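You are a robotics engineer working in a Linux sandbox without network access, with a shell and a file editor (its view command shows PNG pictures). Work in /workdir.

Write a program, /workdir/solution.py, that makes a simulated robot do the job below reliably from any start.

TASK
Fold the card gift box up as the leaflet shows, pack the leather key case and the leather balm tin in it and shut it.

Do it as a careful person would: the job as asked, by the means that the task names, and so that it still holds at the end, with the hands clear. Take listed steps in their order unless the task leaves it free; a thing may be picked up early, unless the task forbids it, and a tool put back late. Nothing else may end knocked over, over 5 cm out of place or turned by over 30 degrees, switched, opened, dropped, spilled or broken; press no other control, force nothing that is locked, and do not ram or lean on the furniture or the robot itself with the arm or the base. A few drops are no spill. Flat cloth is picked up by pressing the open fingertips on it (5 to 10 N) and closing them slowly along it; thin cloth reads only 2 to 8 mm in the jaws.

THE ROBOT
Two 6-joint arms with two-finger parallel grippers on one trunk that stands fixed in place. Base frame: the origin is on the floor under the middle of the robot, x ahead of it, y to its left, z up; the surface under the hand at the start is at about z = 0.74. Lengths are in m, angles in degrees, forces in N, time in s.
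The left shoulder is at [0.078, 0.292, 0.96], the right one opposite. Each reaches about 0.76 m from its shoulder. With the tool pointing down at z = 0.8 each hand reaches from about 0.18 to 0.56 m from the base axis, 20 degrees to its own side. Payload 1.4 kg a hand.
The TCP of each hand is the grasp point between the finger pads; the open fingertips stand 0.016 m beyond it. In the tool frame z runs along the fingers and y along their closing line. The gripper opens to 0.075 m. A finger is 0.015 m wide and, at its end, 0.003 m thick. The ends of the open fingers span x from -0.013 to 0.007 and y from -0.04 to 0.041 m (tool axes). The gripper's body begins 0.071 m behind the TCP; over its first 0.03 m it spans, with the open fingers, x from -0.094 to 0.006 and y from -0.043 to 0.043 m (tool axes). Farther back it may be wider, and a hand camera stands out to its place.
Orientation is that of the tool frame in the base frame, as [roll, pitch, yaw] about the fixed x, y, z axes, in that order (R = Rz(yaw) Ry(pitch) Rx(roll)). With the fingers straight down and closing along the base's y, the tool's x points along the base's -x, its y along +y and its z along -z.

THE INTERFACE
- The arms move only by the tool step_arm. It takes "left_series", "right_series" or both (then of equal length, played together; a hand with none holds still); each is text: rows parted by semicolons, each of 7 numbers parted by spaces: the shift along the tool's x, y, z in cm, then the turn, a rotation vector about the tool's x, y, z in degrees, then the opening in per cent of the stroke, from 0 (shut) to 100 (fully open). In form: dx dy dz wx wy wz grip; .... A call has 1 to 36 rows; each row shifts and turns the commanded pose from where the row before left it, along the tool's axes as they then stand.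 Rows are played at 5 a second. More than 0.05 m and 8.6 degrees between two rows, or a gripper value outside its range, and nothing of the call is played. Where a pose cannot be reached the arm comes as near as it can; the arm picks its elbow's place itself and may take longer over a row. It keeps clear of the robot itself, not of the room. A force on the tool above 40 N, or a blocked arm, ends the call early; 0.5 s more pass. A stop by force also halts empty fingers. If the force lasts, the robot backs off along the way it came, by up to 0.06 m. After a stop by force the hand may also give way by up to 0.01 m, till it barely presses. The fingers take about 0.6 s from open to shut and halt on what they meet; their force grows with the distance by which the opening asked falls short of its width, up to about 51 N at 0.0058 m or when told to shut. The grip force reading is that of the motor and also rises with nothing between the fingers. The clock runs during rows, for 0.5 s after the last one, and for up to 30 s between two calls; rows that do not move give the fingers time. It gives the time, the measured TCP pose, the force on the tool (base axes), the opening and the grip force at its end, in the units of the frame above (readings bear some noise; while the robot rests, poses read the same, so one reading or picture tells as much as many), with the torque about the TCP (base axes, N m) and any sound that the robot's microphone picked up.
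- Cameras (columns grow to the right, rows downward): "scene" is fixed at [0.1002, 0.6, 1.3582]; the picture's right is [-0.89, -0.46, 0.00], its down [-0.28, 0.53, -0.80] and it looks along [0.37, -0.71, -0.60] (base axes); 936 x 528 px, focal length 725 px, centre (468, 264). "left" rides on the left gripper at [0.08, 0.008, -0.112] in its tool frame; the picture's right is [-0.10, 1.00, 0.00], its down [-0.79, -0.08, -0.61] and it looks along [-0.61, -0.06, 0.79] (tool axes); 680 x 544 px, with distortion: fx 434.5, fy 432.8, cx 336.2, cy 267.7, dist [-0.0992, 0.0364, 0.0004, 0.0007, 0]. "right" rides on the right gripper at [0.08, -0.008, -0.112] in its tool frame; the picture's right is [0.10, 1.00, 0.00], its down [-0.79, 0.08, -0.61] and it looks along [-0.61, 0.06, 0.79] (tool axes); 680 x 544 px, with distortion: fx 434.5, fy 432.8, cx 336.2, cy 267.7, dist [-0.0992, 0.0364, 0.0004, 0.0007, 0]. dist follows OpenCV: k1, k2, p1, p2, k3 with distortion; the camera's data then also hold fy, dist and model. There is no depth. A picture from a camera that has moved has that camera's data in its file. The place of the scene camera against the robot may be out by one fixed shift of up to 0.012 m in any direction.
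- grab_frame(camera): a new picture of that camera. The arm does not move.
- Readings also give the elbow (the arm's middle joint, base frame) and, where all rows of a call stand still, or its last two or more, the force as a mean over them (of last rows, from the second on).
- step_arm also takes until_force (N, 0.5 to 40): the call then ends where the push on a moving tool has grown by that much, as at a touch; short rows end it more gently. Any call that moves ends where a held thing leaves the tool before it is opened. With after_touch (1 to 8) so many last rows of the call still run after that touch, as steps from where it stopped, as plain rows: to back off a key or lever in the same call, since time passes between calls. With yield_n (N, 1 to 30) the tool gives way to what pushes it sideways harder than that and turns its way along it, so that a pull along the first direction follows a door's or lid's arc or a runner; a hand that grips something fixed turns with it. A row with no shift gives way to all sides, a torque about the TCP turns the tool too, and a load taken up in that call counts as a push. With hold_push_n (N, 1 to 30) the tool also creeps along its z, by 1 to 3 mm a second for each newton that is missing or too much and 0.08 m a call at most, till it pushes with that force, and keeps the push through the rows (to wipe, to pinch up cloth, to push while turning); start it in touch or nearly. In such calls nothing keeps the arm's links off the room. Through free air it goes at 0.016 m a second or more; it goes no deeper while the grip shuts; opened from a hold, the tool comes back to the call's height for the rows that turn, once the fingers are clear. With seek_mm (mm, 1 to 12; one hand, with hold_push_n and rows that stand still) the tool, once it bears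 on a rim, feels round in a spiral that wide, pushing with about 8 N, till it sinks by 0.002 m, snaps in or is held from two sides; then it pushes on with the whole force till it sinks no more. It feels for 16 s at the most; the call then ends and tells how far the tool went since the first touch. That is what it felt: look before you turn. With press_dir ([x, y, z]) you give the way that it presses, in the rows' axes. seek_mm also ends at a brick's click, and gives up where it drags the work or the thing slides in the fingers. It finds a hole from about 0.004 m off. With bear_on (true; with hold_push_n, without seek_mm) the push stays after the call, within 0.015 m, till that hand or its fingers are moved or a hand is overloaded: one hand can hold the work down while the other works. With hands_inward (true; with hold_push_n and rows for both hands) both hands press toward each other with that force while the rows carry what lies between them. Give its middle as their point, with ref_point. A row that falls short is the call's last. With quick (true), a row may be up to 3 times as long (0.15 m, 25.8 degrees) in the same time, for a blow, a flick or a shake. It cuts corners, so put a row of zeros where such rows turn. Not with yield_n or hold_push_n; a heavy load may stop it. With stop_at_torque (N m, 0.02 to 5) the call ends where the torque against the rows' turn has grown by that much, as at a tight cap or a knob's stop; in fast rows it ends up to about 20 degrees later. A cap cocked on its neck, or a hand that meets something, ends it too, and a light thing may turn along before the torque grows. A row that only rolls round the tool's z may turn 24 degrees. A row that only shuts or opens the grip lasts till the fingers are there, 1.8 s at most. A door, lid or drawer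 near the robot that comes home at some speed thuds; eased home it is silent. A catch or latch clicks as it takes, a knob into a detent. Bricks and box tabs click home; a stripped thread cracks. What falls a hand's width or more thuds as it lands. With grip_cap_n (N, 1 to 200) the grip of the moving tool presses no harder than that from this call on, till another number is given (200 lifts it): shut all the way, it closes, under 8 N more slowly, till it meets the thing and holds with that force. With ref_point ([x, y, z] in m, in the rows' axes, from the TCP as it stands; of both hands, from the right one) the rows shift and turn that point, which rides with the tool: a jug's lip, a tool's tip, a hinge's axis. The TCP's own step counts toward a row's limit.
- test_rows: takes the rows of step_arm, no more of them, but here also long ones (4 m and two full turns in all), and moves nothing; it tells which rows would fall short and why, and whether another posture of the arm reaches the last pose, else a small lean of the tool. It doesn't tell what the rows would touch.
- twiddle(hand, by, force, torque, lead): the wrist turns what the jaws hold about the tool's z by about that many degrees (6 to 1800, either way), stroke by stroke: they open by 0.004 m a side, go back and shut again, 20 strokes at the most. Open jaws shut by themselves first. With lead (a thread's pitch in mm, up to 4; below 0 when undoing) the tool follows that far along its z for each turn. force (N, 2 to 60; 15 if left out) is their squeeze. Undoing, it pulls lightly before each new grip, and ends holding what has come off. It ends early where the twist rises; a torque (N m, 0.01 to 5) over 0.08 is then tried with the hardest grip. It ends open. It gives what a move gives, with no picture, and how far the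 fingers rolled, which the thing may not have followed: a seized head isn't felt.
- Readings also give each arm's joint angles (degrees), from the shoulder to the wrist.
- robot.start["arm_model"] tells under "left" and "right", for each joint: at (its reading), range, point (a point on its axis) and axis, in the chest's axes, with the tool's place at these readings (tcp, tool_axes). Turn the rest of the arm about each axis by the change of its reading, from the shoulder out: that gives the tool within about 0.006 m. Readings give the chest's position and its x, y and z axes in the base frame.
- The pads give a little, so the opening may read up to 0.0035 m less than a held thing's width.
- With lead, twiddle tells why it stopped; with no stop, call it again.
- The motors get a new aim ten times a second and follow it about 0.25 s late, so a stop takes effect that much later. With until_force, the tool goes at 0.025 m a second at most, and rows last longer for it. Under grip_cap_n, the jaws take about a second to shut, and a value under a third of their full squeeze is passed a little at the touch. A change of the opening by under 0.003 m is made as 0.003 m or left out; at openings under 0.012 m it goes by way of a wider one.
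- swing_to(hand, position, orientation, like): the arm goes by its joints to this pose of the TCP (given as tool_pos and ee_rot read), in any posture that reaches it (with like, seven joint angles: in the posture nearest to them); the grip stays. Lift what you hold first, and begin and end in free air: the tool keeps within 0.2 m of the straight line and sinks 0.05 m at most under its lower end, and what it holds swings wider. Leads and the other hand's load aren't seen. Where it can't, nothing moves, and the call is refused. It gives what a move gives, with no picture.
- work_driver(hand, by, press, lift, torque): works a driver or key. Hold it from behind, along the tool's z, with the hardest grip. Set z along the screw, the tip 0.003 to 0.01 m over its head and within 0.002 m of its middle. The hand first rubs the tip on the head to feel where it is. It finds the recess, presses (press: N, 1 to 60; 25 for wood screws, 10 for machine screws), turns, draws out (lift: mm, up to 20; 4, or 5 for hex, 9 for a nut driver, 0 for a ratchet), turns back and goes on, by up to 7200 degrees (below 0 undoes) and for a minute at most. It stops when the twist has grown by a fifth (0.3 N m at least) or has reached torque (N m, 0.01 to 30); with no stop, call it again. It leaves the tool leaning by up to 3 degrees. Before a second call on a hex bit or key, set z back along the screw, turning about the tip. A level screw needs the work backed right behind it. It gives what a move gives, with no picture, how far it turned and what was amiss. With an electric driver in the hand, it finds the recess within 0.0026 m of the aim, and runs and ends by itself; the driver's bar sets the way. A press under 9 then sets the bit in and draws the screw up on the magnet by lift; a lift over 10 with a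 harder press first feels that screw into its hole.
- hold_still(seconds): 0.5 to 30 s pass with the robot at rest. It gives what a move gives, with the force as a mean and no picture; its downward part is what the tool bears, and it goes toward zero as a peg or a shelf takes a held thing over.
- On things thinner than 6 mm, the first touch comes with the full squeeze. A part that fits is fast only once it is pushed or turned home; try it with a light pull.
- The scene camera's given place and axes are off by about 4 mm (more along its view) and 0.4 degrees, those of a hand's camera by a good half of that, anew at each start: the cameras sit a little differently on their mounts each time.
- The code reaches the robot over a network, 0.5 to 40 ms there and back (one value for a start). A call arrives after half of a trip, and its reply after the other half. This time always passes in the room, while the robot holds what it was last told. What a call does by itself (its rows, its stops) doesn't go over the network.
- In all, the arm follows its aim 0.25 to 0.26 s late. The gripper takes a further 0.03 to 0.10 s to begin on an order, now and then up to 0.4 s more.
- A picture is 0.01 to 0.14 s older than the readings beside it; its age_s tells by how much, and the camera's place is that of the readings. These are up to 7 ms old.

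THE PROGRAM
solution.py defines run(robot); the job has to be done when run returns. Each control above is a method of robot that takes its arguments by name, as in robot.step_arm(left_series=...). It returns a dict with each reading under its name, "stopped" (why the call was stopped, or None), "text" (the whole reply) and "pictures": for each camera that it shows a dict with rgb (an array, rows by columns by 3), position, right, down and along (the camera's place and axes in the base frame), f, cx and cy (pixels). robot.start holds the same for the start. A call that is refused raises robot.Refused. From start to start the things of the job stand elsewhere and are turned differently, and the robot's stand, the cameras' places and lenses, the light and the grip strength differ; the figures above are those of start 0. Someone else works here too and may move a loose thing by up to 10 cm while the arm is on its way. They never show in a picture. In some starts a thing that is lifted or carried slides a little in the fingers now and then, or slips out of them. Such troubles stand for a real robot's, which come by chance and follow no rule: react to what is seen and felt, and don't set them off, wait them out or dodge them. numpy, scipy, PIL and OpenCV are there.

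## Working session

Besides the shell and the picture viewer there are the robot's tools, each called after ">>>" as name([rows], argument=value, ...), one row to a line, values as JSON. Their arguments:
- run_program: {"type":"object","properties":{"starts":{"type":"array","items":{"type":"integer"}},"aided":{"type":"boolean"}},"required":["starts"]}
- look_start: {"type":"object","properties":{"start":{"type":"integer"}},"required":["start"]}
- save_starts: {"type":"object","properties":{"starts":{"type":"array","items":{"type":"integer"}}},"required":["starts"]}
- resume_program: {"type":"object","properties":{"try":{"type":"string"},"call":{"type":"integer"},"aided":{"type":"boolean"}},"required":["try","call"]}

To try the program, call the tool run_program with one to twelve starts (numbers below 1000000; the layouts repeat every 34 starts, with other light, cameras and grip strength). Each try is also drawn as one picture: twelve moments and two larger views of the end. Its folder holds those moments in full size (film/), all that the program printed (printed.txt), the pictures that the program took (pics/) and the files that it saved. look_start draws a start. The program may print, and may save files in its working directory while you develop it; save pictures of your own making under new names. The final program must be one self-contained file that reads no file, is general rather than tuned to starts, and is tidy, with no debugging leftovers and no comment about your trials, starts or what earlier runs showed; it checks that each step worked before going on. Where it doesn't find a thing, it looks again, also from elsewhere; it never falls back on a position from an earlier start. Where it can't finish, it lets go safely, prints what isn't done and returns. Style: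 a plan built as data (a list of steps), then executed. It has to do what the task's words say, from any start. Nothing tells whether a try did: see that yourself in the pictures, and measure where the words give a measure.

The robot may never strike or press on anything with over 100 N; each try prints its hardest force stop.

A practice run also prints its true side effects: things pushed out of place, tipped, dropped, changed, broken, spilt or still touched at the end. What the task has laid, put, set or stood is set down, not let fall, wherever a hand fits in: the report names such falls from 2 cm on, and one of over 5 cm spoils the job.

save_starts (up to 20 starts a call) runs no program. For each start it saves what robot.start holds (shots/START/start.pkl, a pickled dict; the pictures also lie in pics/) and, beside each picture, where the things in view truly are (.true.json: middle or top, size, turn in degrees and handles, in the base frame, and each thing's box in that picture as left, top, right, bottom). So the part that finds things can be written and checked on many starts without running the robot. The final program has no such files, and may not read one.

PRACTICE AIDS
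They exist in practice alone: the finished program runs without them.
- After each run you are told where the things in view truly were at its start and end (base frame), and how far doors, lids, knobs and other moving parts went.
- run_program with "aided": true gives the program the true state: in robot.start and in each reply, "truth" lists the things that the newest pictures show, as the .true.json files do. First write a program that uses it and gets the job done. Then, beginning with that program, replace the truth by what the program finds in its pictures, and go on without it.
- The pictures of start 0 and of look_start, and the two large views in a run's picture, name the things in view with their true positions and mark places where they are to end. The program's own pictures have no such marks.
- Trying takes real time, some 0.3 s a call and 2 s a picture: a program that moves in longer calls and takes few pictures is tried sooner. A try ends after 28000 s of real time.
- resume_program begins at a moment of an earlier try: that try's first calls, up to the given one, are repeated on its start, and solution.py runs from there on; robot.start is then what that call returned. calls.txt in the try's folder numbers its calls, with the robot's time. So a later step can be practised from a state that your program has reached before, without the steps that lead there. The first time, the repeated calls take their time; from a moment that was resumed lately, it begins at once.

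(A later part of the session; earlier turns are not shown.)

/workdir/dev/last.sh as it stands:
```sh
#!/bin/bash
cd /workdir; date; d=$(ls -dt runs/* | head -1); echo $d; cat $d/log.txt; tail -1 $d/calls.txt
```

>>> resume_program(try="019_start9", call=37, aided=true)

```text
start 9: the program ran to its end; ended at 331 s after 102 calls; force stops 0; side effects: order box inner is still touched; picture: runs/023_start9/film.png
truly, at the start (base frame, m): card gift box middle [0.448, -0.058, 0.741], turned 148.0 degrees; leather key case middle [0.567, 0.209, 0.75], turned -21.0 degrees; card gift box inside top [0.447, -0.059, 0.743], turned 148.0 degrees; leather balm tin middle [0.443, 0.249, 0.75], turned -82.0 degrees; card gift box lid flap middle [0.311, -0.28, 0.741], turned to 0.0 degrees (shut 90.0, open 0.0); card gift box left lid wing middle [0.438, -0.266, 0.741], turned to 0.0 degrees (shut 90.0, open 0.0); card gift box lid middle [0.354, -0.21, 0.741], turned to -0.0 degrees (shut 90.0, open 0.0); card gift box right lid wing middle [0.267, -0.16, 0.741], turned to 0.0 degrees (shut 90.0, open 0.0); card gift box back wall middle [0.4, -0.136, 0.741], turned to -0.0 degrees (shut 90.0, open 0.0); card gift box left back ear middle [0.495, -0.195, 0.741], turned to 0.0 degrees (shut 90.0, open 0.0); card gift box right back ear middle [0.305, -0.077, 0.741], turned to 0.0 degrees (shut 90.0, open 0.0)
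truly, at the end (base frame, m): card gift box middle [0.399, -0.049, 0.742], turned -170.0 degrees; card gift box inside top [0.399, -0.051, 0.743], turned -170.0 degrees; leather balm tin middle [0.359, 0.377, 0.75], turned -82.0 degrees; card gift box inner wall middle [0.372, 0.098, 0.741], turned to 0.4 degrees (shut 90.0, open 0.0); card gift box wall top middle [0.377, 0.07, 0.741], turned to -0.1 degrees (shut 90.0, open 0.0); card gift box front wall middle [0.382, 0.042, 0.742], turned to -0.4 degrees (shut 90.0, open 0.0); card gift box left back ear middle [0.47, -0.102, 0.769], turned to 87.1 degrees (shut 90.0, open 0.0); card gift box left front ear middle [0.446, 0.026, 0.77], turned to 85.6 degrees (shut 90.0, open 0.0); card gift box right front ear middle [0.328, 0.003, 0.77], turned to 88.6 degrees (shut 90.0, open 0.0); card gift box left side middle [0.486, -0.033, 0.767], turned to 85.0 degrees (shut 90.0, open 0.0); card gift box back wall middle [0.415, -0.14, 0.741], turned to 0.1 degrees (shut 90.0, open 0.0); card gift box right back ear middle [0.35, -0.123, 0.77], turned to 88.8 degrees (shut 90.0, open 0.0); card gift box left lid wing middle [0.531, -0.21, 0.742], turned to 0.1 degrees (shut 90.0, open 0.0); card gift box lid middle [0.431, -0.226, 0.742], turned to 0.0 degrees (shut 90.0, open 0.0); card gift box right side middle [0.311, -0.065, 0.767], turned to 84.2 degrees (shut 90.0, open 0.0); card gift box right lid wing middle [0.332, -0.246, 0.742], turned to 0.1 degrees (shut 90.0, open 0.0)
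truly, parts that move: card gift box lid flap turns from 90 (shut) to 0 (open) degrees: 0 at the start, 0 to 0.1 on the way, 0.1 at the end; card gift box left lid wing turns from 90 (shut) to 0 (open) degrees: 0 at the start, 0 to 0.1 on the way, 0.1 at the end; card gift box lid turns from 90 (shut) to 0 (open) degrees: -0 at the start, -0.2 to 0.5 on the way, 0 at the end; card gift box right lid wing turns from 90 (shut) to 0 (open) degrees: 0 at the start, 0 to 0.1 on the way, 0.1 at the end; card gift box back wall turns from 90 (shut) to 0 (open) degrees: -0 at the start, -0.5 to 0.5 on the way, 0.1 at the end; card gift box left back ear turns from 90 (shut) to 0 (open) degrees: 0 at the start, -27.8 to 148.7 on the way, 87.1 at the end; card gift box right back ear turns from 90 (shut) to 0 (open) degrees: 0 at the start, -24 to 151.7 on the way, 88.8 at the end; card gift box right front ear turns from 90 (shut) to 0 (open) degrees: -0 at the start, -23.7 to 151.5 on the way, 88.6 at the end
```

```bash
cd /workdir; dev/last.sh | cut -c1-220
```

```text
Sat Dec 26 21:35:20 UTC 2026
runs/023_start9
   chose l [-82.   0.   0.] room 40
  40 took l tip[ 169.4 -257.1    0.3] aim[ 165.8 -258.     3.5] F[2.  0.7 0.2] g51.1 | 448.3 -57.6 148.3  
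   chose l [134.   0.  -8.] room 21
  47 took l tip[  38.9 -287.7    7. ] aim[  39.3 -289.2    8.4] F[9.  2.3 1.1] g49.9 | 448.3 -57.6 148.3  
SAVED aside 50 t=105
   chose r [180  20   0] room 11
  52 look r 1.00 446.5 -58.1 148.1  | true 448.2 -57.8 148.3 
  56 pinched r tip[106.5   4.3  -0.1] aim[103.1   0.1   1.8] F[ 4.2  1.1 23.1] g67.1 | 446.2 -56.6 148.2  
  57 prised r tip[97.6  4.3 12.3] aim[108.5  -0.5  21.6] F[ 1.5 -0.5 19.9] g37.8 | 451.0 -60.8 148.0 s+=20 
  58 unrolled r tip[119.3   3.5   2.3] aim[123.   -0.4   3.2] F[ 0.5 -1.8 14.3] g64.4 | 451.0 -60.8 148.0 s+=20 
  59 gripped r tip[91.7  1.1 35. ] aim[94.1  1.9 29.5] F[2.1 7.6 5.8] g2.7 | 454.6 -62.0 147.0 s+=88 
  61 carried r tip[92.3  0.9 36.5] aim[99.9  1.5 35. ] F[-2.1 -3.3  1.9] g2.7 | 412.2 -25.6 149.9 s+=86 
  62 bent r tip[61.8  1.3 19.1] aim[69.6  1.4 17.5] F[2.2 3.3 9.2] g2.7 | 412.2 -25.6 149.9 s+=144 fe+=-14 be+=-14 
  64 released r tip[94.2  0.1 86.7] aim[96.   0.3 84.9] F[-0.9 -1.1 -4. ] g40.2 | 404.2 -22.4 149.9 s+=86 fe+=-9 be+=-10 
  65 look r 0.86 400.6 -22.1 149.6 s+=89 | true 404.2 -22.4 149.9 s+=86
   chose r [ 0 10  0] room 14
  67 look r 0.92 401.2 -22.9 149.9  | true 404.2 -22.4 149.9 
  73 pinched r tip[-100.6    0.    -3. ] aim[-102.6   -0.5    1. ] F[-2.8 -0.2 18.6] g64.0 | 406.6 -24.0 149.7 s+=85 fe+=-9 be+=-10 
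  74 prised r tip[-93.2   0.1   9.9] aim[-105.8    0.4   20.8] F[ 0.8  1.2 23.7] g37.1 | 403.0 -22.0 150.2 s+=85 fe+=-9 be+=-10 s-=14 
  75 unrolled r tip[-115.2   -1.2   -0.6] aim[-120.2    0.5    2.4] F[ 1.6  3.  12.6] g64.7 | 403.0 -22.0 150.2 s+=85 fe+=-9 be+=-10 s-=14 
  76 gripped r tip[-88.   -1.1  38.2] aim[-91.3   0.4  28.7] F[4.  6.4 4.5] g2.3 | 399.6 -20.8 150.7 s+=85 fe+=-9 be+=-10 s-=87 
  78 bent r tip[-54.2  -0.5  22.9] aim[-57.3   0.6  19.1] F[ 1.9  1.3 11. ] g3.5 | 400.6 -20.8 150.9 s+=85 fe+=-9 be+=-10 s-=142 fe-=-9 be-=-9 
  80 released r tip[-89.7   0.9  86.6] aim[-88.4   1.4  84.9] F[-1.1 -2.3 -0.9] g40.2 | 407.0 -23.0 150.2 s+=85 fe+=-9 be+=-10 s-=86 fe-=-11 be-=-11 
  81 look r 0.67 403.1 -18.1 150.5 s-=84 | true 407.0 -23.0 150.2 s-=86
SAVED sides 81 t=175
   chose l [1 0 0 0] room 74
  84 carried l tip[89.5 -2.5 29.1] aim[85.7 -2.5 31.9] F[-1.3  2.  -0.7] g2.0 | 396.0 47.8 174.9 s+=85 fe+=-9 be+=-10 s-=86 fe-=-11 be-=-11 
   chose l [180   0] room 24
   chose l [0 0] room 59
  88 look l 0.99 395.6 48.6 174.6 s+=84 s-=89 | true 396.0 47.8 174.9 s+=85 s-=86
   chose r [ 380. -131.  743. -182.    0.] room 83 apart 14
  91 holding r tip[  0.2 182.1   0.1] aim[  0.3 180.1   1.5] F[-3.3 -2.8 16.4] g0.0 | 396.0 47.9 175.0 s+=85 fe+=-9 be+=-10 s-=86 fe-=-11 be-=-11 
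  96 ear l tip[  96.3 -103.6   28.1] aim[  95.6 -103.    29.8] F[0.8 0.4 1.7] g2.0 | 396.0 47.9 175.0 s+=84 fe+=-10 be+=-10 s-=86 fe-=-11 be-=-11 
  97 turned l tip[ 70.7 -28.8  31.5] aim[ 70.6 -28.2  32.1] F[-0.7  0.9 -1.2] g2.0 | 396.0 47.9 175.0 s+=85 fe+=151 be+=-10 s-=86 fe-=-11 be-=-11 
  99 released l tip[ 56.9 -62.9 104.1] aim[ 55.7 -63.2 103.7] F[-4.4  1.4 -2.2] g30.0 | 396.0 47.9 175.0 s+=85 fe+=89 be+=-10 s-=86 fe-=-11 be-=-11 
  101 look l 0.88 395.1 47.5 174.3 s+=84 fe+=87 s-=89 | true 396.0 47.9 175.0 s+=85 fe+=89 s-=86
  106 ear l tip[ -95.2 -103.2   28.9] aim[ -96.2 -103.    29.8] F[ 0.7 -0.7  0.8] g2.0 | 396.0 48.0 174.8 s+=85 fe+=89 be+=-10 s-=86 fe-=-11 be-=-11 
  107 turned l tip[-66.3 -32.9  31.6] aim[-70.7 -28.4  31.8] F[ 2.7 -2.5  0.4] g2.3 | 395.5 47.6 175.1 s+=85 fe+=89 be+=-10 s-=86 fe-=146 be-=-11 
  109 released l tip[-54.  -64.7 104. ] aim[-55.1 -63.5 103.2] F[ 2.3 -0.9 -1.8] g30.0 | 395.2 47.6 175.1 s+=85 fe+=89 be+=-10 s-=86 fe-=86 be-=-11 
  111 look l 0.84 395.9 50.1 175.1 s+=85 s-=89 fe-=91 | true 395.2 47.6 175.1 s+=85 s-=86 fe-=86
SAVED front ears 111 t=253
   chose l [1 0 0 0] room 75
  114 carried l tip[90.7 -2.8 29.6] aim[88.6  0.3 31.9] F[ 1.9 -7.5  1.2] g2.0 | 399.0 -49.4 190.3 s+=84 fe+=89 be+=-10 s-=86 fe-=86 be-=-11 
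   chose r [180   0] room 44
   chose r [0 0] room 40
  118 look r 0.96 398.7 -49.0 190.4 s+=83 s-=89 | true 399.0 -49.4 190.3 s+=84 s-=86
   chose l [372.  98. 743.  87.  24.] room 63 apart 13
  121 holding l tip[   2.5 -153.     0.9] aim[  -0.  -150.     3.5] F[-0.6  4.9 14.7] g0.0 | 399.0 -49.4 190.3 s+=84 fe+=89 be+=-10 s-=86 fe-=86 be-=-11 
  126 ear r tip[ 96.  103.   29.3] aim[ 96.  103.   29.7] F[-0.3 -0.7  1.8] g2.0 | 399.0 -49.4 190.3 s+=84 fe+=89 be+=-9 s-=86 fe-=86 be-=-11 
  127 turned r tip[69.2 24.2 32.5] aim[70.7 28.2 32.2] F[-3.  -2.7 -1.1] g2.0 | 399.0 -49.4 190.3 fr=-2 in=1 s+=84 fe+=89 be+=152 s-=86 fe-=86 be-=-11 tilt1
  129 released r tip[ 55.8  61.4 104.9] aim[ 56.3  63.2 103.9] F[ 0.7  0.9 -2.5] g30.0 | 399.0 -49.4 190.3 fr=-1 s+=84 fe+=89 be+=89 s-=86 fe-=86 be-=-11 
  131 look r 0.88 398.8 -47.7 190.4 s+=83 be+=90 s-=88 | true 399.0 -49.4 190.3 s+=84 be+=89 s-=86
  134 ear r tip[-96.1 102.1  29.3] aim[-96.7 102.7  29.8] F[-1.5 -0.4  0.9] g2.3 | 399.0 -49.4 190.3 fr=-1 s+=84 fe+=89 be+=89 s-=85 fe-=86 be-=-12 
  135 turned r tip[-67.9  27.3  32.1] aim[-70.2  28.2  31.9] F[2.3 0.5 0. ] g2.0 | 399.0 -49.4 190.3 s+=84 fe+=89 be+=89 s-=85 fe-=86 be-=149 
  137 released r tip[-54.6  62.4 104. ] aim[-54.5  63.2 103.3] F[ 4.2  1.  -1.2] g30.0 | 399.0 -49.4 190.3 s+=84 fe+=89 be+=89 s-=85 fe-=86 be-=87 
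  139 look r 0.81 398.9 -49.9 190.1 s+=84 s-=88 be-=88 | true 399.0 -49.4 190.3 s+=84 s-=85 be-=87
SAVED back ears 139 t=330
139 330.6 s grab_frame
```

```bash
cd /workdir && ls -la . src dev && wc -l src/*.py && cat src/a_geo.py src/b_arm.py
```

```text
.:
total 96
drwxr-xr-x 10 agent agent  4096 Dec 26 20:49 .
drwxr-xr-x 22 root  root   4096 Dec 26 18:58 ..
drwxr-xr-x  2 agent agent  4096 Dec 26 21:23 __pycache__
drwxr-xr-x  2 agent agent  4096 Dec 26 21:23 dev
drwxr-xr-x  2 agent agent  4096 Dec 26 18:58 pics
drwxr-xr-x 25 agent agent  4096 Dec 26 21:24 runs
drwxr-xr-x 36 agent agent  4096 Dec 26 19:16 shots
-rw-r--r--  1 agent agent 55109 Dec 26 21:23 solution.py
drwxr-xr-x  2 agent agent  4096 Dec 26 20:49 src
drwxr-xr-x  3 agent agent  4096 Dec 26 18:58 start0
drwxr-xr-x  2 agent agent  4096 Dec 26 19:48 tmp

dev:
total 128
drwxr-xr-x  2 agent agent  4096 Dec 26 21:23 .
drwxr-xr-x 10 agent agent  4096 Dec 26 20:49 ..
-rw-r--r--  1 agent agent  1816 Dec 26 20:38 box0.py
-rw-r--r--  1 agent agent  4712 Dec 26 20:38 col.py
-rw-r--r--  1 agent agent  1555 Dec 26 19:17 e1.py
-rw-r--r--  1 agent agent  2355 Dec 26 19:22 e2.py
-rw-r--r--  1 agent agent   751 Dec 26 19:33 e3.py
-rw-r--r--  1 agent agent  1380 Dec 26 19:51 e4.py
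-rw-r--r--  1 agent agent  1460 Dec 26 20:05 e5.py
-rw-r--r--  1 agent agent  2238 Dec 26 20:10 e6.py
-rw-r--r--  1 agent agent  1037 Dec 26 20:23 e7.py
-rw-r--r--  1 agent agent  2340 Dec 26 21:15 fake.py
-rw-r--r--  1 agent agent 19411 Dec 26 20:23 k.py
-rw-r--r--  1 agent agent  1742 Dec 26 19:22 kin.py
-rwxr-xr-x  1 agent agent   107 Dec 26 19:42 last.sh
-rw-r--r--  1 agent agent  1144 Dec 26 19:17 lib0.py
-rw-r--r--  1 agent agent   722 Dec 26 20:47 load.py
-rwxr-xr-x  1 agent agent   111 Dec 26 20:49 mk.sh
-rw-r--r--  1 agent agent 10402 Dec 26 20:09 rt0.py
-rw-r--r--  1 agent agent   789 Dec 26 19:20 util.py
-rw-r--r--  1 agent agent  4670 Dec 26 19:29 vis0.py
-rw-r--r--  1 agent agent  1448 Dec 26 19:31 vis1.py
-rw-r--r--  1 agent agent  1419 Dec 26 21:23 x1.py
-rw-r--r--  1 agent agent  1261 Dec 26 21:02 x2.py

src:
total 72
drwxr-xr-x  2 agent agent  4096 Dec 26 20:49 .
drwxr-xr-x 10 agent agent  4096 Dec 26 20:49 ..
-rw-r--r--  1 agent agent  2465 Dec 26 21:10 a_geo.py
-rw-r--r--  1 agent agent 11119 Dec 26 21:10 b_arm.py
-rw-r--r--  1 agent agent  2940 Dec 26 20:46 c_box.py
-rw-r--r--  1 agent agent 12646 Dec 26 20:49 d_see.py
-rw-r--r--  1 agent agent  8156 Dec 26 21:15 f_job.py
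-rw-r--r--  1 agent agent 11236 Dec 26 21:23 g_fold.py
-rw-r--r--  1 agent agent  5128 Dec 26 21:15 z_dev.py
  104 src/a_geo.py
  247 src/b_arm.py
   63 src/c_box.py
  237 src/d_see.py
  172 src/f_job.py
  234 src/g_fold.py
   79 src/z_dev.py
 1136 total
"""Folds the card gift box, packs the key case and the balm tin in it and shuts it.

Lengths are in mm, angles in degrees, forces in N. Poses are 4 x 4 matrices; the pose
of a hand is that of the point between its fingertips, with the tool's axes.
"""
from collections import namedtuple

import cv2
import numpy as np
from numpy.linalg import inv, norm
from scipy.spatial import cKDTree

TABLE = 740.0
X, Y, Z = np.eye(3)


class Failure(Exception):
    """A step that could not be done."""


# ---------------------------------------------------------------- geometry

def sin(degrees):
    return np.sin(np.radians(degrees))


def cos(degrees):
    return np.cos(np.radians(degrees))


def bearing(x, y):
    return np.degrees(np.arctan2(y, x))


def wrap(degrees):
    return (degrees + 180) % 360 - 180


def unit(v):
    v = np.asarray(v, float)
    return v / (norm(v, axis=-1, keepdims=True) + 1e-12)


def pose(point, axes=None):
    T = np.eye(4)
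    T[:3, 3] = point
    if axes is not None:
        T[:3, :3] = axes
    return T


def shift(x=0.0, y=0.0, z=0.0):
    return pose((x, y, z))


def twist(v):
    """The pose for a shift and a rotation vector."""
    return pose(v[:3], cv2.Rodrigues(np.radians(np.asarray(v[3:6], float)))[0])


def untwist(T):
    R = T[:3, :3]
    axis = np.array([R[2, 1] - R[1, 2], R[0, 2] - R[2, 0], R[1, 0] - R[0, 1]])
    if np.trace(R) < -0.9:
        return np.r_[T[:3, 3], np.degrees(cv2.Rodrigues(R)[0].ravel())]
    return np.r_[T[:3, 3], unit(axis) * bearing(np.trace(R) - 1, norm(axis))]


def turn(axis, degrees, about=(0, 0, 0)):
    R = cv2.Rodrigues(np.radians(degrees) * np.asarray(axis, float))[0]
    return pose(about - R @ about, R)


def carry(T, points):
    return np.asarray(points, float) @ T[:3, :3].T + T[:3, 3]


def blend(A, B, share):
    step = untwist(inv(A) @ B)
    return A @ twist(step * share)


def apart(A, B):
    step = untwist(inv(A) @ B)
    return norm(step[:3]), norm(step[3:])


def on_table(x, y, yaw=0.0, height=0.0):
    return shift(x, y, TABLE + height) @ turn(Z, yaw)


def yaw_of(T):
    return bearing(T[0, 0], T[1, 0])


def hand_pose(tip, heading, dip=0.0, roll=0.0):
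    """Fingers down at tip, the camera toward heading; dip lowers the camera, roll leans the hand to its own +y."""
    return pose(tip) @ turn(Z, heading) @ turn(X, 180 + roll) @ turn(Y, -dip)


def block(xs, ys, zs):
    return np.array([(x, y, z) for x in xs for y in ys for z in zs], float)


# ---------------------------------------------------------------- the arms

SIGN = {'left': 1.0, 'right': -1.0}
UPPER_ARM, FOREARM, FOREARM_BEND, WRIST = 264.0, 252.2, 13.76, 73.9
TIP_BEYOND_TCP = 15.0
WRIST_IN_HAND = np.array([-43.9, 0.0, -166.4 - TIP_BEYOND_TCP])
LIMITS = np.array([[-148, 173], [-88, 118], [2, 175], [-88, 88], [2, 178], [-118, 118]], float)
STROKE = 75.0
LINK_MASSES = [(1, (0, 0, 132), 1.2), (2, (-50, 0, 120), 1.0), (3, (0, 0, 60), 0.45),
               (4, (0, 0, 20), 0.4), (5, (0, 0, 80), 0.6)]
STIFFNESS = np.array([80, 80, 80, 15, 10, 10.0])            # of the joints' servos, N m / rad
LAG = np.array([0.25, 0.5, 0.35, 0.24, 0.26, 0.24])         # by which friction holds a joint back
SAG = np.array([0, 0.048, 0.025, 0.71, 0, 0])               # unread bend under gravity, degrees / N m
SLACK = np.array([-0.14, -0.02, -0.01, -0.025, -0.04, -0.04])
FLAW_SPREAD = np.array([1, 1, 1, 4, 1, 4, .5, .5, .5, .25, .25, .25, 15, 15, 4])

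Aim = namedtuple('Aim', 'pose gap push')


def shoulder(side):
    return np.array([60.0, 300.0 * SIGN[side], 960.0])


def link_poses(side, q):
    s = SIGN[side]
    steps = [pose(shoulder(side)) @ turn(Z, -s * q[0]),
             shift(20) @ turn(Y, q[1]),
             shift(z=UPPER_ARM) @ turn(Y, q[2]),
             shift(-FOREARM * sin(FOREARM_BEND), 0, FOREARM * cos(FOREARM_BEND)) @ turn(Y, q[3]),
             shift(z=WRIST) @ turn(X, -s * (q[4] - 90)),
             turn(Z, -s * q[5]),
             pose(-WRIST_IN_HAND)]
    links = steps[:1]
    for step in steps[1:]:
        links.append(links[-1] @ step)
    return links


def solve_joints(side, T):
    """The joint angles for a pose of the hand, and the reach that is left over."""
    s = SIGN[side]
    w = carry(T, WRIST_IN_HAND) - shoulder(side)
    azimuth = bearing(w[0], w[1])
    R = (turn(Z, -azimuth) @ T)[:3, :3]
    pitch = bearing(R[2, 2], R[0, 2]) % 360
    lean = np.degrees(np.arcsin(np.clip(-R[1, 2], -1, 1)))
    out, up = np.hypot(w[0], w[1]) - 20 - WRIST * sin(pitch), w[2] - WRIST * cos(pitch)
    span = np.hypot(out, up)
    bend = np.degrees(np.arccos(np.clip((span**2 - UPPER_ARM**2 - FOREARM**2) / (2 * UPPER_ARM * FOREARM), -1, 1)))
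    lift = bearing(up, out) - bearing(UPPER_ARM + FOREARM * cos(bend), FOREARM * sin(bend))
    elbow = bend + FOREARM_BEND
    q = np.array([-s * azimuth, lift, elbow, pitch - lift - elbow, 90 - s * lean, -s * bearing(R[1, 1], R[1, 0])])
    return q, UPPER_ARM + FOREARM - 4 - span


def sag(side, q):
    links = link_poses(side, q)
    torque = [sum(0.00981 * mass * (carry(links[k], middle) - links[j][:3, 3]) @ links[0][:3, 0]
                  for k, middle, mass in LINK_MASSES if k >= j) for j in range(6)]
    return SAG * torque


def lens_mount(side):
    s = SIGN[side]
    right, along = np.array([-0.0971 * s, 0.9953, 0.0011]), np.array([-0.6099, -0.0594 * s, 0.7902])
    u, _, v = np.linalg.svd(np.array([right, np.cross(along, right), along]).T)
    return pose([79.0, 7.9 * s, -112.2 - TIP_BEYOND_TCP], u @ v)


def read_pose(reply, side):
    roll, pitch, yaw = reply[side + '_ee_rot']
    return (pose(np.array(reply[side + '_tool_pos']) * 1000) @ turn(Z, yaw) @ turn(Y, pitch) @ turn(X, roll)
            @ shift(z=TIP_BEYOND_TCP))


class Arm:
    """One arm: what it reads, what it was told, and how it differs from its readings.

    flaws holds the offsets of the six joints, the fingertips, the camera's turn and the shoulder.
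    """

    def __init__(self, side, reply):
        self.side = side
        self.flaws, self.lens = np.zeros(15), np.zeros(3)
        self.q = solve_joints(side, read_pose(reply, side))[0]
        self.slack, self.trim = np.zeros(6), np.zeros(6)
        self.asked_gap = STROKE
        self.note(reply)
        self.give_way()

    def note(self, reply):
        self.read = read_pose(reply, self.side)
        q = solve_joints(self.side, self.read)[0]
        self.slack = np.clip(self.slack + (q - self.q) / 0.3, -1, 1)
        self.q = q
        self.force = np.array(reply.get(self.side + '_mean force', reply[self.side + '_ft_force']))
        self.gap = reply[self.side + '_finger_gap'] * 1000

    def give_way(self):
        """Takes the place where the arm has stopped for its aim."""
        self.told, self.goal, self.lead = self.read, self.q, np.zeros(6)
        self.aim = Aim(self.pose_at(self.q), self.asked_gap, np.zeros(6))

    def pose_at(self, q, bend=None, flaws=None):
        flaws = self.flaws if flaws is None else flaws
        bend = sag(self.side, q) if bend is None else bend
        return pose(flaws[12:]) @ link_poses(self.side, q + flaws[:6] + bend)[-1] @ pose(flaws[6:9] + 1.6 * X)

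    @property
    def bend(self):
        return sag(self.side, self.q) + SLACK * self.slack

    @property
    def pose(self):
        return self.pose_at(self.q, self.bend)

    def mount(self, flaws=None):
        flaws = self.flaws if flaws is None else flaws
        return pose(self.lens) @ lens_mount(self.side) @ twist(np.r_[0, 0, 0, flaws[9:12]])

    def joints_for(self, T):
        """The readings at which the hand truly has this pose, and the margin to the arm's limits."""
        q, reach = solve_joints(self.side, pose(-self.flaws[12:]) @ T @ pose(-self.flaws[6:9] - 1.6 * X))
        q = q - self.flaws[:6] - sag(self.side, q)
        return q, min(reach, (q - LIMITS[:, 0]).min(), (LIMITS[:, 1] - q).min())

    def tell(self, aim):
        """The pose to command, so that the soft joints reach the aim and exert its push."""
        q = self.joints_for(aim.pose)[0]
        self.lead = np.clip(self.lead + (q - self.goal) / 0.1, -1, 1)
        self.trim = self.trim * np.exp(-np.abs(q - self.goal).max() / 25)
        self.goal, self.aim, self.asked_gap = q, aim, aim.gap
        links, s = link_poses(self.side, q), SIGN[self.side]
        axes = [-s * links[0][:3, 2], links[1][:3, 1], links[2][:3, 1], links[3][:3, 1],
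                -s * links[4][:3, 0], -s * links[5][:3, 2]]
        torque = np.array([axis @ (np.cross(links[6][:3, 3] - link[:3, 3], aim.push[:3]) + aim.push[3:])
                           for axis, link in zip(axes, links)]) / 1000
        told = q + LAG * self.lead + self.trim + np.degrees(torque / STIFFNESS)
        self.told = link_poses(self.side, np.clip(told, LIMITS[:, 0] + 0.5, LIMITS[:, 1] - 0.5))[-1]
        return self.told


class Way:
    """The aims that one hand is to go through, one to a row, built leg by leg."""

    def __init__(self, arm):
        self.arm, self.aims, self.last = arm, [], arm.aim

    def add(self, T=None, gap=None, push=None):
        """push is a force in the base frame, with or without a torque (N mm) about the fingertips."""
        push = self.last.push if push is None else np.r_[push, 0, 0, 0][:6]
        self.last = Aim(self.last.pose if T is None else T, self.last.gap if gap is None else gap, push)
        self.aims.append(self.last)
        return self

    def to(self, T=None, gap=None, push=None, step=30.0, swivel=7.0, rows=1):
        """Goes straight to a pose, while the push changes evenly."""
        start, T = self.last, self.last.pose if T is None else T
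        push = start.push if push is None else np.r_[push, 0, 0, 0][:6]
        length, angle = apart(start.pose, T)
        rows = int(np.ceil(max(length / step, angle / swivel, rows)))
        for share in np.arange(1, rows + 1) / rows:
            self.add(blend(start.pose, T, share), gap, start.push + (push - start.push) * share)
        return self

    def by(self, offset, **how):
        return self.to(pose(offset) @ self.last.pose, **how)

    def swing(self, T, gap=None):
        """Goes to a pose by the joints."""
        start, end = self.arm.joints_for(self.last.pose)[0], self.arm.joints_for(T)[0]
        length, angle = apart(self.last.pose, T)
        rows = int(np.ceil(max(np.abs(end - start).max() / 7, length / 38, angle / 7.5, 1)))
        for share in np.arange(1, rows) / rows:
            self.add(self.arm.pose_at(start + (end - start) * share), gap, (0, 0, 0))
        return self.add(T, gap, (0, 0, 0))

    def wait(self, rows, gap=None):
        return self.to(gap=gap, rows=rows)


class Rig:
    """The robot with its two arms."""

    def __init__(self, robot):
        self.robot = robot
        self.arms = {side: Arm(side, robot.start) for side in SIGN}
        self.left, self.right = self.arms['left'], self.arms['right']
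        self.heard = ''

    def note(self, reply):
        self.heard += reply['text']
        for arm in self.arms.values():
            arm.note(reply)

    def play(self, *ways, **options):
        """Plays the ways together. Returns why the robot stopped early, if it did."""
        count = max(len(way.aims) for way in ways)
        rows = {way.arm.side: [] for way in ways}
        for i in range(count):
            legs = {}
            for way in ways:
                arm, before = way.arm, way.arm.told
                if i < len(way.aims):
                    arm.tell(way.aims[i])
                legs[arm.side] = [T @ shift(z=-TIP_BEYOND_TCP) for T in (before, arm.told)]
            parts = int(np.ceil(max(max(length / 47, angle / 8.3, 1e-9)
                                    for length, angle in (apart(*leg) for leg in legs.values()))))
            for side, leg in legs.items():
                stops = [blend(*leg, k / parts) for k in range(parts + 1)]
                for A, B in zip(stops, stops[1:]):
                    row = np.r_[untwist(inv(A) @ B) * [.1, .1, .1, 1, 1, 1],
                                np.clip(self.arms[side].asked_gap / STROKE * 100, 0, 100)]
                    rows[side].append(' '.join('%.4f' % v for v in row))
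        total = len(rows[ways[0].arm.side])
        cuts = np.linspace(0, total, int(np.ceil(total / 36)) + 1).astype(int)
        for first, last in zip(cuts, cuts[1:]):
            reply = self.robot.step_arm(**{side + '_series': '; '.join(rows[side][first:last]) for side in rows},
                                        **options)
            self.note(reply)
            stopped = reply['stopped'] or ('out of reach' if 'out of reach' in reply['text'] else None)
            if stopped:
                for arm in self.arms.values():
                    arm.give_way()
                return stopped
        return None

    def settle(self, *arms, within=1.0):
        """In free air: takes up what the hands still lack of their aims."""
        for _ in range(3):
            off = [arm for arm in arms if apart(arm.pose, arm.aim.pose)[0] > within]
            if not off:
                break
            for arm in off:
                lack = arm.goal - arm.q
                back = (lack * arm.lead < 0) & (np.abs(lack) > 0.08)
                arm.lead = np.where(back, np.sign(lack), arm.lead)
                arm.trim = arm.trim + np.clip(lack, -1.5, 1.5) * np.where(back, 0.5, 0.9)
            self.play(*[Way(arm).wait(2) for arm in off])

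    def rest(self, seconds):
        self.note(self.robot.hold_still(seconds=seconds))

    def picture(self, camera):
        return self.robot.grab_frame(camera=camera)['pictures'][camera]
```

```bash
cd /workdir && cat src/c_box.py src/d_see.py
```

```text
# ---------------------------------------------------------------- the box

# The box's frame lies in the middle of the base's card, with y toward the lid.
# A panel hangs on its parent by a hinge; out is the way from the hinge over the flat panel.
Panel = namedtuple('Panel', 'parent hinge out outline')
CARD = 3.0


def both_halves(half):
    return half + [(-x, y) for x, y in half[::-1]]


PANELS = {
    'base': Panel(None, None, None, both_halves([(86.5, -66.5), (86.5, 66.5)])),
    'front': Panel('base', (0, -66.5), (0, -1), both_halves([(88, -117.5), (88, -66.5)])),
    'top': Panel('front', (0, -117.5), (0, -1), both_halves([(84.3, -124.5), (84.3, -121), (88, -121), (88, -117.5)])),
    'inner': Panel('top', (0, -124.5), (0, -1), both_halves(
        [(30.5, -175.8), (32, -178.7), (64.5, -178.7), (66, -175.8), (81.2, -175.8), (84.1, -124.5)])),
    'back': Panel('base', (0, 66.5), (0, 1), both_halves([(87, 66.5), (87, 118)])),
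    'lid': Panel('back', (0, 118), (0, 1), both_halves([(83, 118), (83, 240.5)])),
    'flap': Panel('lid', (0, 240.5), (0, 1), both_halves([(77.5, 240.5), (65.5, 283.5)])),
}
for _mark, _s in (('+', 1), ('-', -1)):
    for _name, _parent, _hinge, _out, _outline in (
            ('side', 'base', (86.5, 0), (1, 0), [(86.5, -65.5), (138, -65.5), (138, 64), (86.5, 64)]),
            ('front ear', 'side' + _mark, (113, -63.5), (0, -1),
             [(90.4, -125.3), (126, -125.3), (136.2, -106), (136.2, -63.5), (90.4, -63.5)]),
            ('back ear', 'side' + _mark, (113, 63.5), (0, 1),
             [(90.5, 63.5), (136.2, 63.5), (136.2, 102), (126, 121), (90.5, 121)]),
            ('wing', 'lid', (82.5, 195), (1, 0),
             [(82.5, 124), (88, 124.8), (94.2, 127.2), (100.3, 132.1), (107.5, 140.1), (116.5, 153.7),
              (125.4, 170), (125.4, 218), (82.5, 233)])):
        PANELS[_name + _mark] = Panel(_parent, (_hinge[0] * _s, _hinge[1]), (_out[0] * _s, _out[1]),
                                      [(x * _s, y) for x, y in _outline][::_s])


class Box:
    """Where the box lies and how far each of its creases is bent."""

    def __init__(self, place, angles=None):
        self.place = place
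        self.angles = dict.fromkeys(list(PANELS)[1:], 0.0) | (angles or {})

    def bent(self, angles):
        return Box(self.place, self.angles | angles)

    def panels(self):
        poses = {'base': self.place}
        for name, angle in self.angles.items():
            parent, hinge, out, _ = PANELS[name]
            poses[name] = poses[parent] @ turn((out[1], -out[0], 0), angle, np.array([*hinge, 0.0]))
        return poses

    def crease(self, name):
        """A frame on the crease, fixed to the parent: x along it, y out over the flat panel, z up from it."""
        parent, hinge, out, _ = PANELS[name]
        return self.panels()[parent] @ shift(*hinge) @ turn(Z, bearing(*out) - 90)


def box_at(x, y, yaw):
    return on_table(x, y, yaw, CARD / 2)


# ---------------------------------------------------------------- seeing

FINGER = np.array([(x, y, z) for x0, x1, thick, z in ((-5, 5, 2.3, 0), (-9, 6, 2.6, -3), (-30, 6, 6.3, -27),
                                                      (-75, 6, 22, -70), (-94, 6, 22, -86))
                   for x in (x0, x1) for y in (0, thick)], float)
FINGER_EDGES = [((5.7, 2.3, -2.7), (6.2, 6.35, -27.2), 14), ((4.7, 0.6, -0.2), (4.7, 2.0, -0.2), 8),
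                ((2.7, 0, -0.2), (-4.3, 0, -0.2), 6), ((-9.2, 0, -3.2), (-24.1, 0, -22.2), 14)]
SLOTS = [[(x0, -64), (x0, -59.4), (x1, -59.4), (x1, -64)] for x0, x1 in ((29.5, 66), (-66, -29.5))]


def hand_parts(side, gap):
    """Convex parts that make up a hand: the fingers, the body, the wrist, the camera's arm and the camera."""
    finger, y = FINGER + (0, gap / 2, 0), 8 * SIGN[side]
    return [finger, finger * (1, -1, 1), block((-94, 6), (-43, 43), (-116, -86)),
            block((-75, -13), (-31, 31), (-215, -116)), block((0, 85), (y - 9, y + 9), (-143, -127)),
            block((68, 100), (y - 15, y + 15), (-149, -115))]


def arm_parts(side, hand, gap):
    """Convex parts that make up an arm, in the base frame."""
    links = link_poses(side, solve_joints(side, hand)[0])
    return [carry(hand, part) for part in hand_parts(side, gap)] + [
        carry(links[1], block((-45, 45), (-45, 45), (-40, 300))), carry(links[2], block((-95, -5), (-40, 40), (0, 270))),
        carry(links[3], block((-45, 45), (-40, 40), (-30, 110)))]


def filled(part):
    """A convex part's corners and points between them."""
    first, second = np.triu_indices(len(part), 1)
    return np.vstack([part] + [part[first] + share * (part[second] - part[first]) for share in (.25, .5, .75)])


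class View:
    """A picture, the pose of its camera, and a mask of what the robot hides in it."""

    def __init__(self, picture, camera=None):
        self.rgb = picture['rgb']
        self.focal = np.array([picture['f'], picture.get('fy', picture['f'])])
        self.centre = np.array([picture['cx'], picture['cy']]) - 0.5
        self.distortion = np.array(picture.get('dist', np.zeros(5)), float)
        if camera is None:
            u, _, v = np.linalg.svd(np.array([picture[axis] for axis in ('right', 'down', 'along')], float).T)
            camera = pose(np.array(picture['position']) * 1000, u @ v)
        self.camera = camera
        self.hidden = np.zeros(self.rgb.shape[:2], np.uint8)
        self.light = cv2.GaussianBlur(self.rgb[..., 1].astype(np.float32), (0, 0), 0.8)

    def project(self, points, camera=None):
        seen = carry(inv(self.camera if camera is None else camera), points)
        flat = seen[..., :2] / np.maximum(seen[..., 2:], 1.0)
        r2 = np.minimum((flat**2).sum(-1, keepdims=True), 2.0)
        k1, k2 = self.distortion[:2]
        return flat * (1 + k1 * r2 + k2 * r2**2) * self.focal + self.centre

    def rays(self, pixels):
        bent = flat = (np.asarray(pixels, float) - self.centre) / self.focal
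        k1, k2 = self.distortion[:2]
        for _ in range(6):
            r2 = np.minimum((flat**2).sum(-1, keepdims=True), 2.0)
            flat = bent / (1 + k1 * r2 + k2 * r2**2)
        return unit(np.concatenate([flat, np.ones_like(flat[..., :1])], -1) @ self.camera[:3, :3].T)

    def hide(self, parts, margin):
        mask = np.zeros_like(self.hidden)
        for part in parts:
            points = filled(part)
            ahead = points[carry(inv(self.camera), points)[:, 2] > 15]
            if len(ahead) > 2:
                cv2.fillConvexPoly(mask, cv2.convexHull(self.project(ahead).clip(-5000, 5000).astype(np.int32)), 1)
        self.hidden |= cv2.dilate(mask, np.ones((2 * margin + 1,) * 2, np.uint8))


def sample(image, pixels, outside=None):
    pixels = pixels.astype(np.float32)
    if outside is None:
        return cv2.remap(image, pixels[..., 0], pixels[..., 1], cv2.INTER_LINEAR, borderMode=cv2.BORDER_REPLICATE)
    return cv2.remap(image, pixels[..., 0], pixels[..., 1], cv2.INTER_NEAREST, borderValue=outside)


def nearest_edges(image, hidden, pixels, normals, reach, falling, least):
    """Looks along each normal for an edge; where falling is set, only for one from bright to dark."""
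    steps = np.arange(-reach - 2, reach + 3)
    line = pixels[:, None] + steps[None, :, None] * normals[:, None]
    values, masked = sample(image, line), sample(hidden, line, 1)[:, 1:-1] > 0
    slope = values[:, :-2] - values[:, 2:]
    slope = np.where(falling[:, None], slope, np.abs(slope))
    peak = (slope[:, 1:-1] >= slope[:, :-2]) & (slope[:, 1:-1] > slope[:, 2:]) & ~masked[:, 1:-1]
    score = np.where(peak, np.minimum(slope[:, 1:-1], 2.5 * least[:, None]) * (1 - 0.5 * np.abs(steps[2:-2]) / reach), 0)
    row, best = np.arange(len(pixels)), score.argmax(1) + 1
    a, b, c = slope[row, best - 1], slope[row, best], slope[row, best + 1]
    offset = steps[1:-1][best] + 0.5 * (a - c) / np.minimum(a - 2 * b + c, -1e-6)
    return offset, (score.max(1) > 0) & (b > least) & ~masked[:, reach + 1]


def outline_points(outline, spacing=4.0):
    """Points along a polygon that runs counterclockwise, and their outward normals."""
    corners, points, normals = np.array(outline, float), [], []
    for a, b in zip(corners, np.roll(corners, -1, 0)):
        length, along = norm(b - a), unit(b - a)
        if length >= 4:
            for run in np.linspace(1.5, length - 1.5, max(2, int(length / spacing))):
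                points.append([*(a + along * run), 0])
                normals.append([along[1], -along[0], 0])
    return np.array(points), np.array(normals)


def rim_points():
    rims = [(name, panel.outline) for name, panel in PANELS.items()] + [('base', slot) for slot in SLOTS]
    found = [outline_points(outline) for _, outline in rims]
    owner = np.concatenate([[list(PANELS).index(name)] * len(points) for (name, _), (points, _) in zip(rims, found)])
    in_slot = np.arange(len(owner)) >= sum(len(points) for points, _ in found[:len(PANELS)])
    return np.vstack([points for points, _ in found]), np.vstack([normals for _, normals in found]), owner, in_slot


RIM, RIM_NORMAL, RIM_OWNER, IN_SLOT = rim_points()
HULLS = [outline_points(cv2.convexHull(np.float32(panel.outline))[:, 0], 1000) for panel in PANELS.values()]


def ranges_to_card(box, origin, rays):
    """How far each ray goes to each panel."""
    ranges = []
    for T, (points, normals) in zip(box.panels().values(), HULLS):
        start, ways = carry(inv(T), origin), rays @ T[:3, :3]
        nearest = np.full(len(rays), np.inf)
        for face in (-CARD / 2, CARD / 2):
            far = (face - start[2]) / np.where(np.abs(ways[:, 2]) < 1e-6, 1e-6, ways[:, 2])
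            inside = ((start + far[:, None] * ways) @ normals.T < (points * normals).sum(1)).all(1) & (far > 0)
            nearest = np.where(inside, np.minimum(nearest, far), nearest)
        ranges.append(nearest)
    return np.array(ranges)


Edges = namedtuple('Edges', 'owner local pixels normals bare')


def place_points(box, owner, local):
    T = np.array(list(box.panels().values()))[owner]
    return np.einsum('nij,nj->ni', T[:, :3, :3], local) + T[:, :3, 3]


def visible_edges(view, box, camera, clear=2.0):
    """The box's outlines as a camera would see them; bare marks those with no card behind them."""
    eye = camera[:3, 3]
    eyes = np.array([carry(inv(T), eye) for T in box.panels().values()])[RIM_OWNER] - RIM
    rim_shows = ((eyes * RIM_NORMAL).sum(1) > 0) & ~IN_SLOT
    level = np.sign(eyes[:, 2:]) * np.where(rim_shows, -1, 1)[:, None] * Z
    local = RIM + level * CARD / 2
    along = np.cross(Z, RIM_NORMAL)
    across = unit(np.cross(eyes, along))
    across *= np.sign((across * (RIM_NORMAL + level * ~IN_SLOT[:, None])).sum(1, keepdims=True))
    points = place_points(box, RIM_OWNER, local)
    distance = norm(points - eye, axis=1)
    beside = place_points(box, RIM_OWNER, local + across * (clear * distance / view.focal[0])[:, None])
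    ranges = ranges_to_card(box, eye, unit(beside - eye))
    ranges[RIM_OWNER, np.arange(len(RIM))] = np.inf
    behind = ranges.min(0) - distance
    pixels = view.project(points, camera)
    tangents = view.project(place_points(box, RIM_OWNER, local + along), camera) - pixels
    normals = unit(tangents[:, ::-1] * (1, -1))
    normals *= np.sign((normals * (view.project(beside, camera) - pixels)).sum(1, keepdims=True))
    shown = (behind > 14) & (sample(view.hidden, pixels[None], 1)[0] == 0) & (carry(inv(camera), points)[:, 2] > 40)
    return Edges(RIM_OWNER[shown], local[shown], pixels[shown], normals[shown], np.isinf(behind[shown]))


Fit = namedtuple('Fit', 'box camera share scatter')


def fit_box(view, box, place_spread, camera_spread, angle_spreads, reaches):
    """Moves the box, its creases and the camera, each within its spread, till the box's edges meet the picture's.

    share tells how many of the edges that should show were met; scatter is the covariance of
    the box's place (3), the camera's (6) and the creases.
    """
    names = list(angle_spreads)
    spread = np.array([place_spread[0]] * 2 + [place_spread[1]] + [camera_spread[0]] * 3 + [camera_spread[1]] * 3
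                      + list(angle_spreads.values()), float)

    def state(x):
        place = box.place @ shift(x[0], x[1]) @ turn(Z, x[2])
        return (Box(place, box.angles | {name: box.angles[name] + by for name, by in zip(names, x[9:])}),
                view.camera @ twist(x[3:9]))

    x, image = np.zeros(len(spread)), view.light / max(np.percentile(view.light, 85), 20)
    for reach in reaches:
        now, camera = state(x)
        edges = visible_edges(view, now, camera, 2.0 if reach < 6 else 8.0)
        if len(edges.owner) < 30:
            return Fit(box, view.camera, 0.0, np.diag(spread**2))
        offset, found = nearest_edges(image, view.hidden, edges.pixels, edges.normals, reach, edges.bare,
                                      np.where(edges.bare, 0.1, 0.04))
        slopes = []
        for step in np.eye(len(x)) * 0.01:
            moved, eye = state(x + step)
            pixels = view.project(place_points(moved, edges.owner, edges.local), eye)
            slopes.append(((pixels - edges.pixels) * edges.normals).sum(1) / 0.01)
        slopes, change = np.array(slopes).T, np.zeros(len(x))
        trust = found * np.where(edges.bare, 1.0, 0.25) / (0.4 * reach)**2
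        for tight in (0.6, 0.6, 0.3, 0.2, 0.2, 0.2):
            weight = trust / (1 + ((offset - slopes @ change) / (reach * tight))**2)
            normal = slopes.T @ (slopes * weight[:, None]) + np.diag(spread**-2)
            change = np.linalg.solve(normal, slopes.T @ (weight * offset) - x / spread**2)
        x = x + change
    met = found & (np.abs(offset - slopes @ change) < 1.5)
    return Fit(*state(x), met[edges.bare].sum() / max(edges.bare.sum(), 60), inv(normal))


def lens_offset(view, side, gap):
    """How far the camera sits off its given place, from where the fingers show. None if they don't show."""
    points, along = [], []
    for mirror in ((1, 1, 1), (1, -1, 1)):
        for a, b, count in FINGER_EDGES:
            points += list((np.linspace(a, b, count) + (0, gap / 2, 0)) * mirror)
            along += [unit(np.subtract(b, a)) * mirror] * count
    points, along = np.array(points), np.array(along)
    middles = np.outer(np.sign(points[:, 1]), (0, gap / 2 + 1, 0)) - 15 * Z
    image = -0.7 * np.log(cv2.GaussianBlur(view.rgb[..., 0].astype(np.float32), (0, 0), 0.8) + 25)
    moved, everywhere = np.zeros(3), np.ones(len(points), bool)
    for reach in (28, 16, 8, 4, 3):
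        camera = pose(moved) @ lens_mount(side)
        pixels = view.project(points, camera)
        normals = unit((view.project(points + 0.1 * along, camera) - pixels)[:, ::-1] * (1, -1))
        normals *= np.sign((normals * (pixels - view.project(middles, camera))).sum(1, keepdims=True))
        offset, found = nearest_edges(image, np.zeros_like(view.hidden), pixels, normals, reach, everywhere,
                                      0.12 * everywhere)
        if found.sum() < 20:
            return None
        slopes = np.array([((view.project(points - 0.01 * step, camera) - pixels) * normals).sum(1) / 0.01
                           for step in np.eye(3)]).T
        change = np.zeros(3)
        for tight in (0.6, 0.6, 0.2, 0.2, 0.2, 0.2):
            weight = found / (1 + ((offset - slopes @ change) / (reach * tight))**2)
            change = np.linalg.solve(slopes.T @ (slopes * weight[:, None]) + np.eye(3) * (reach / 50)**2,
                                     slopes.T @ (weight * offset))
        moved = moved + change
    return moved
```

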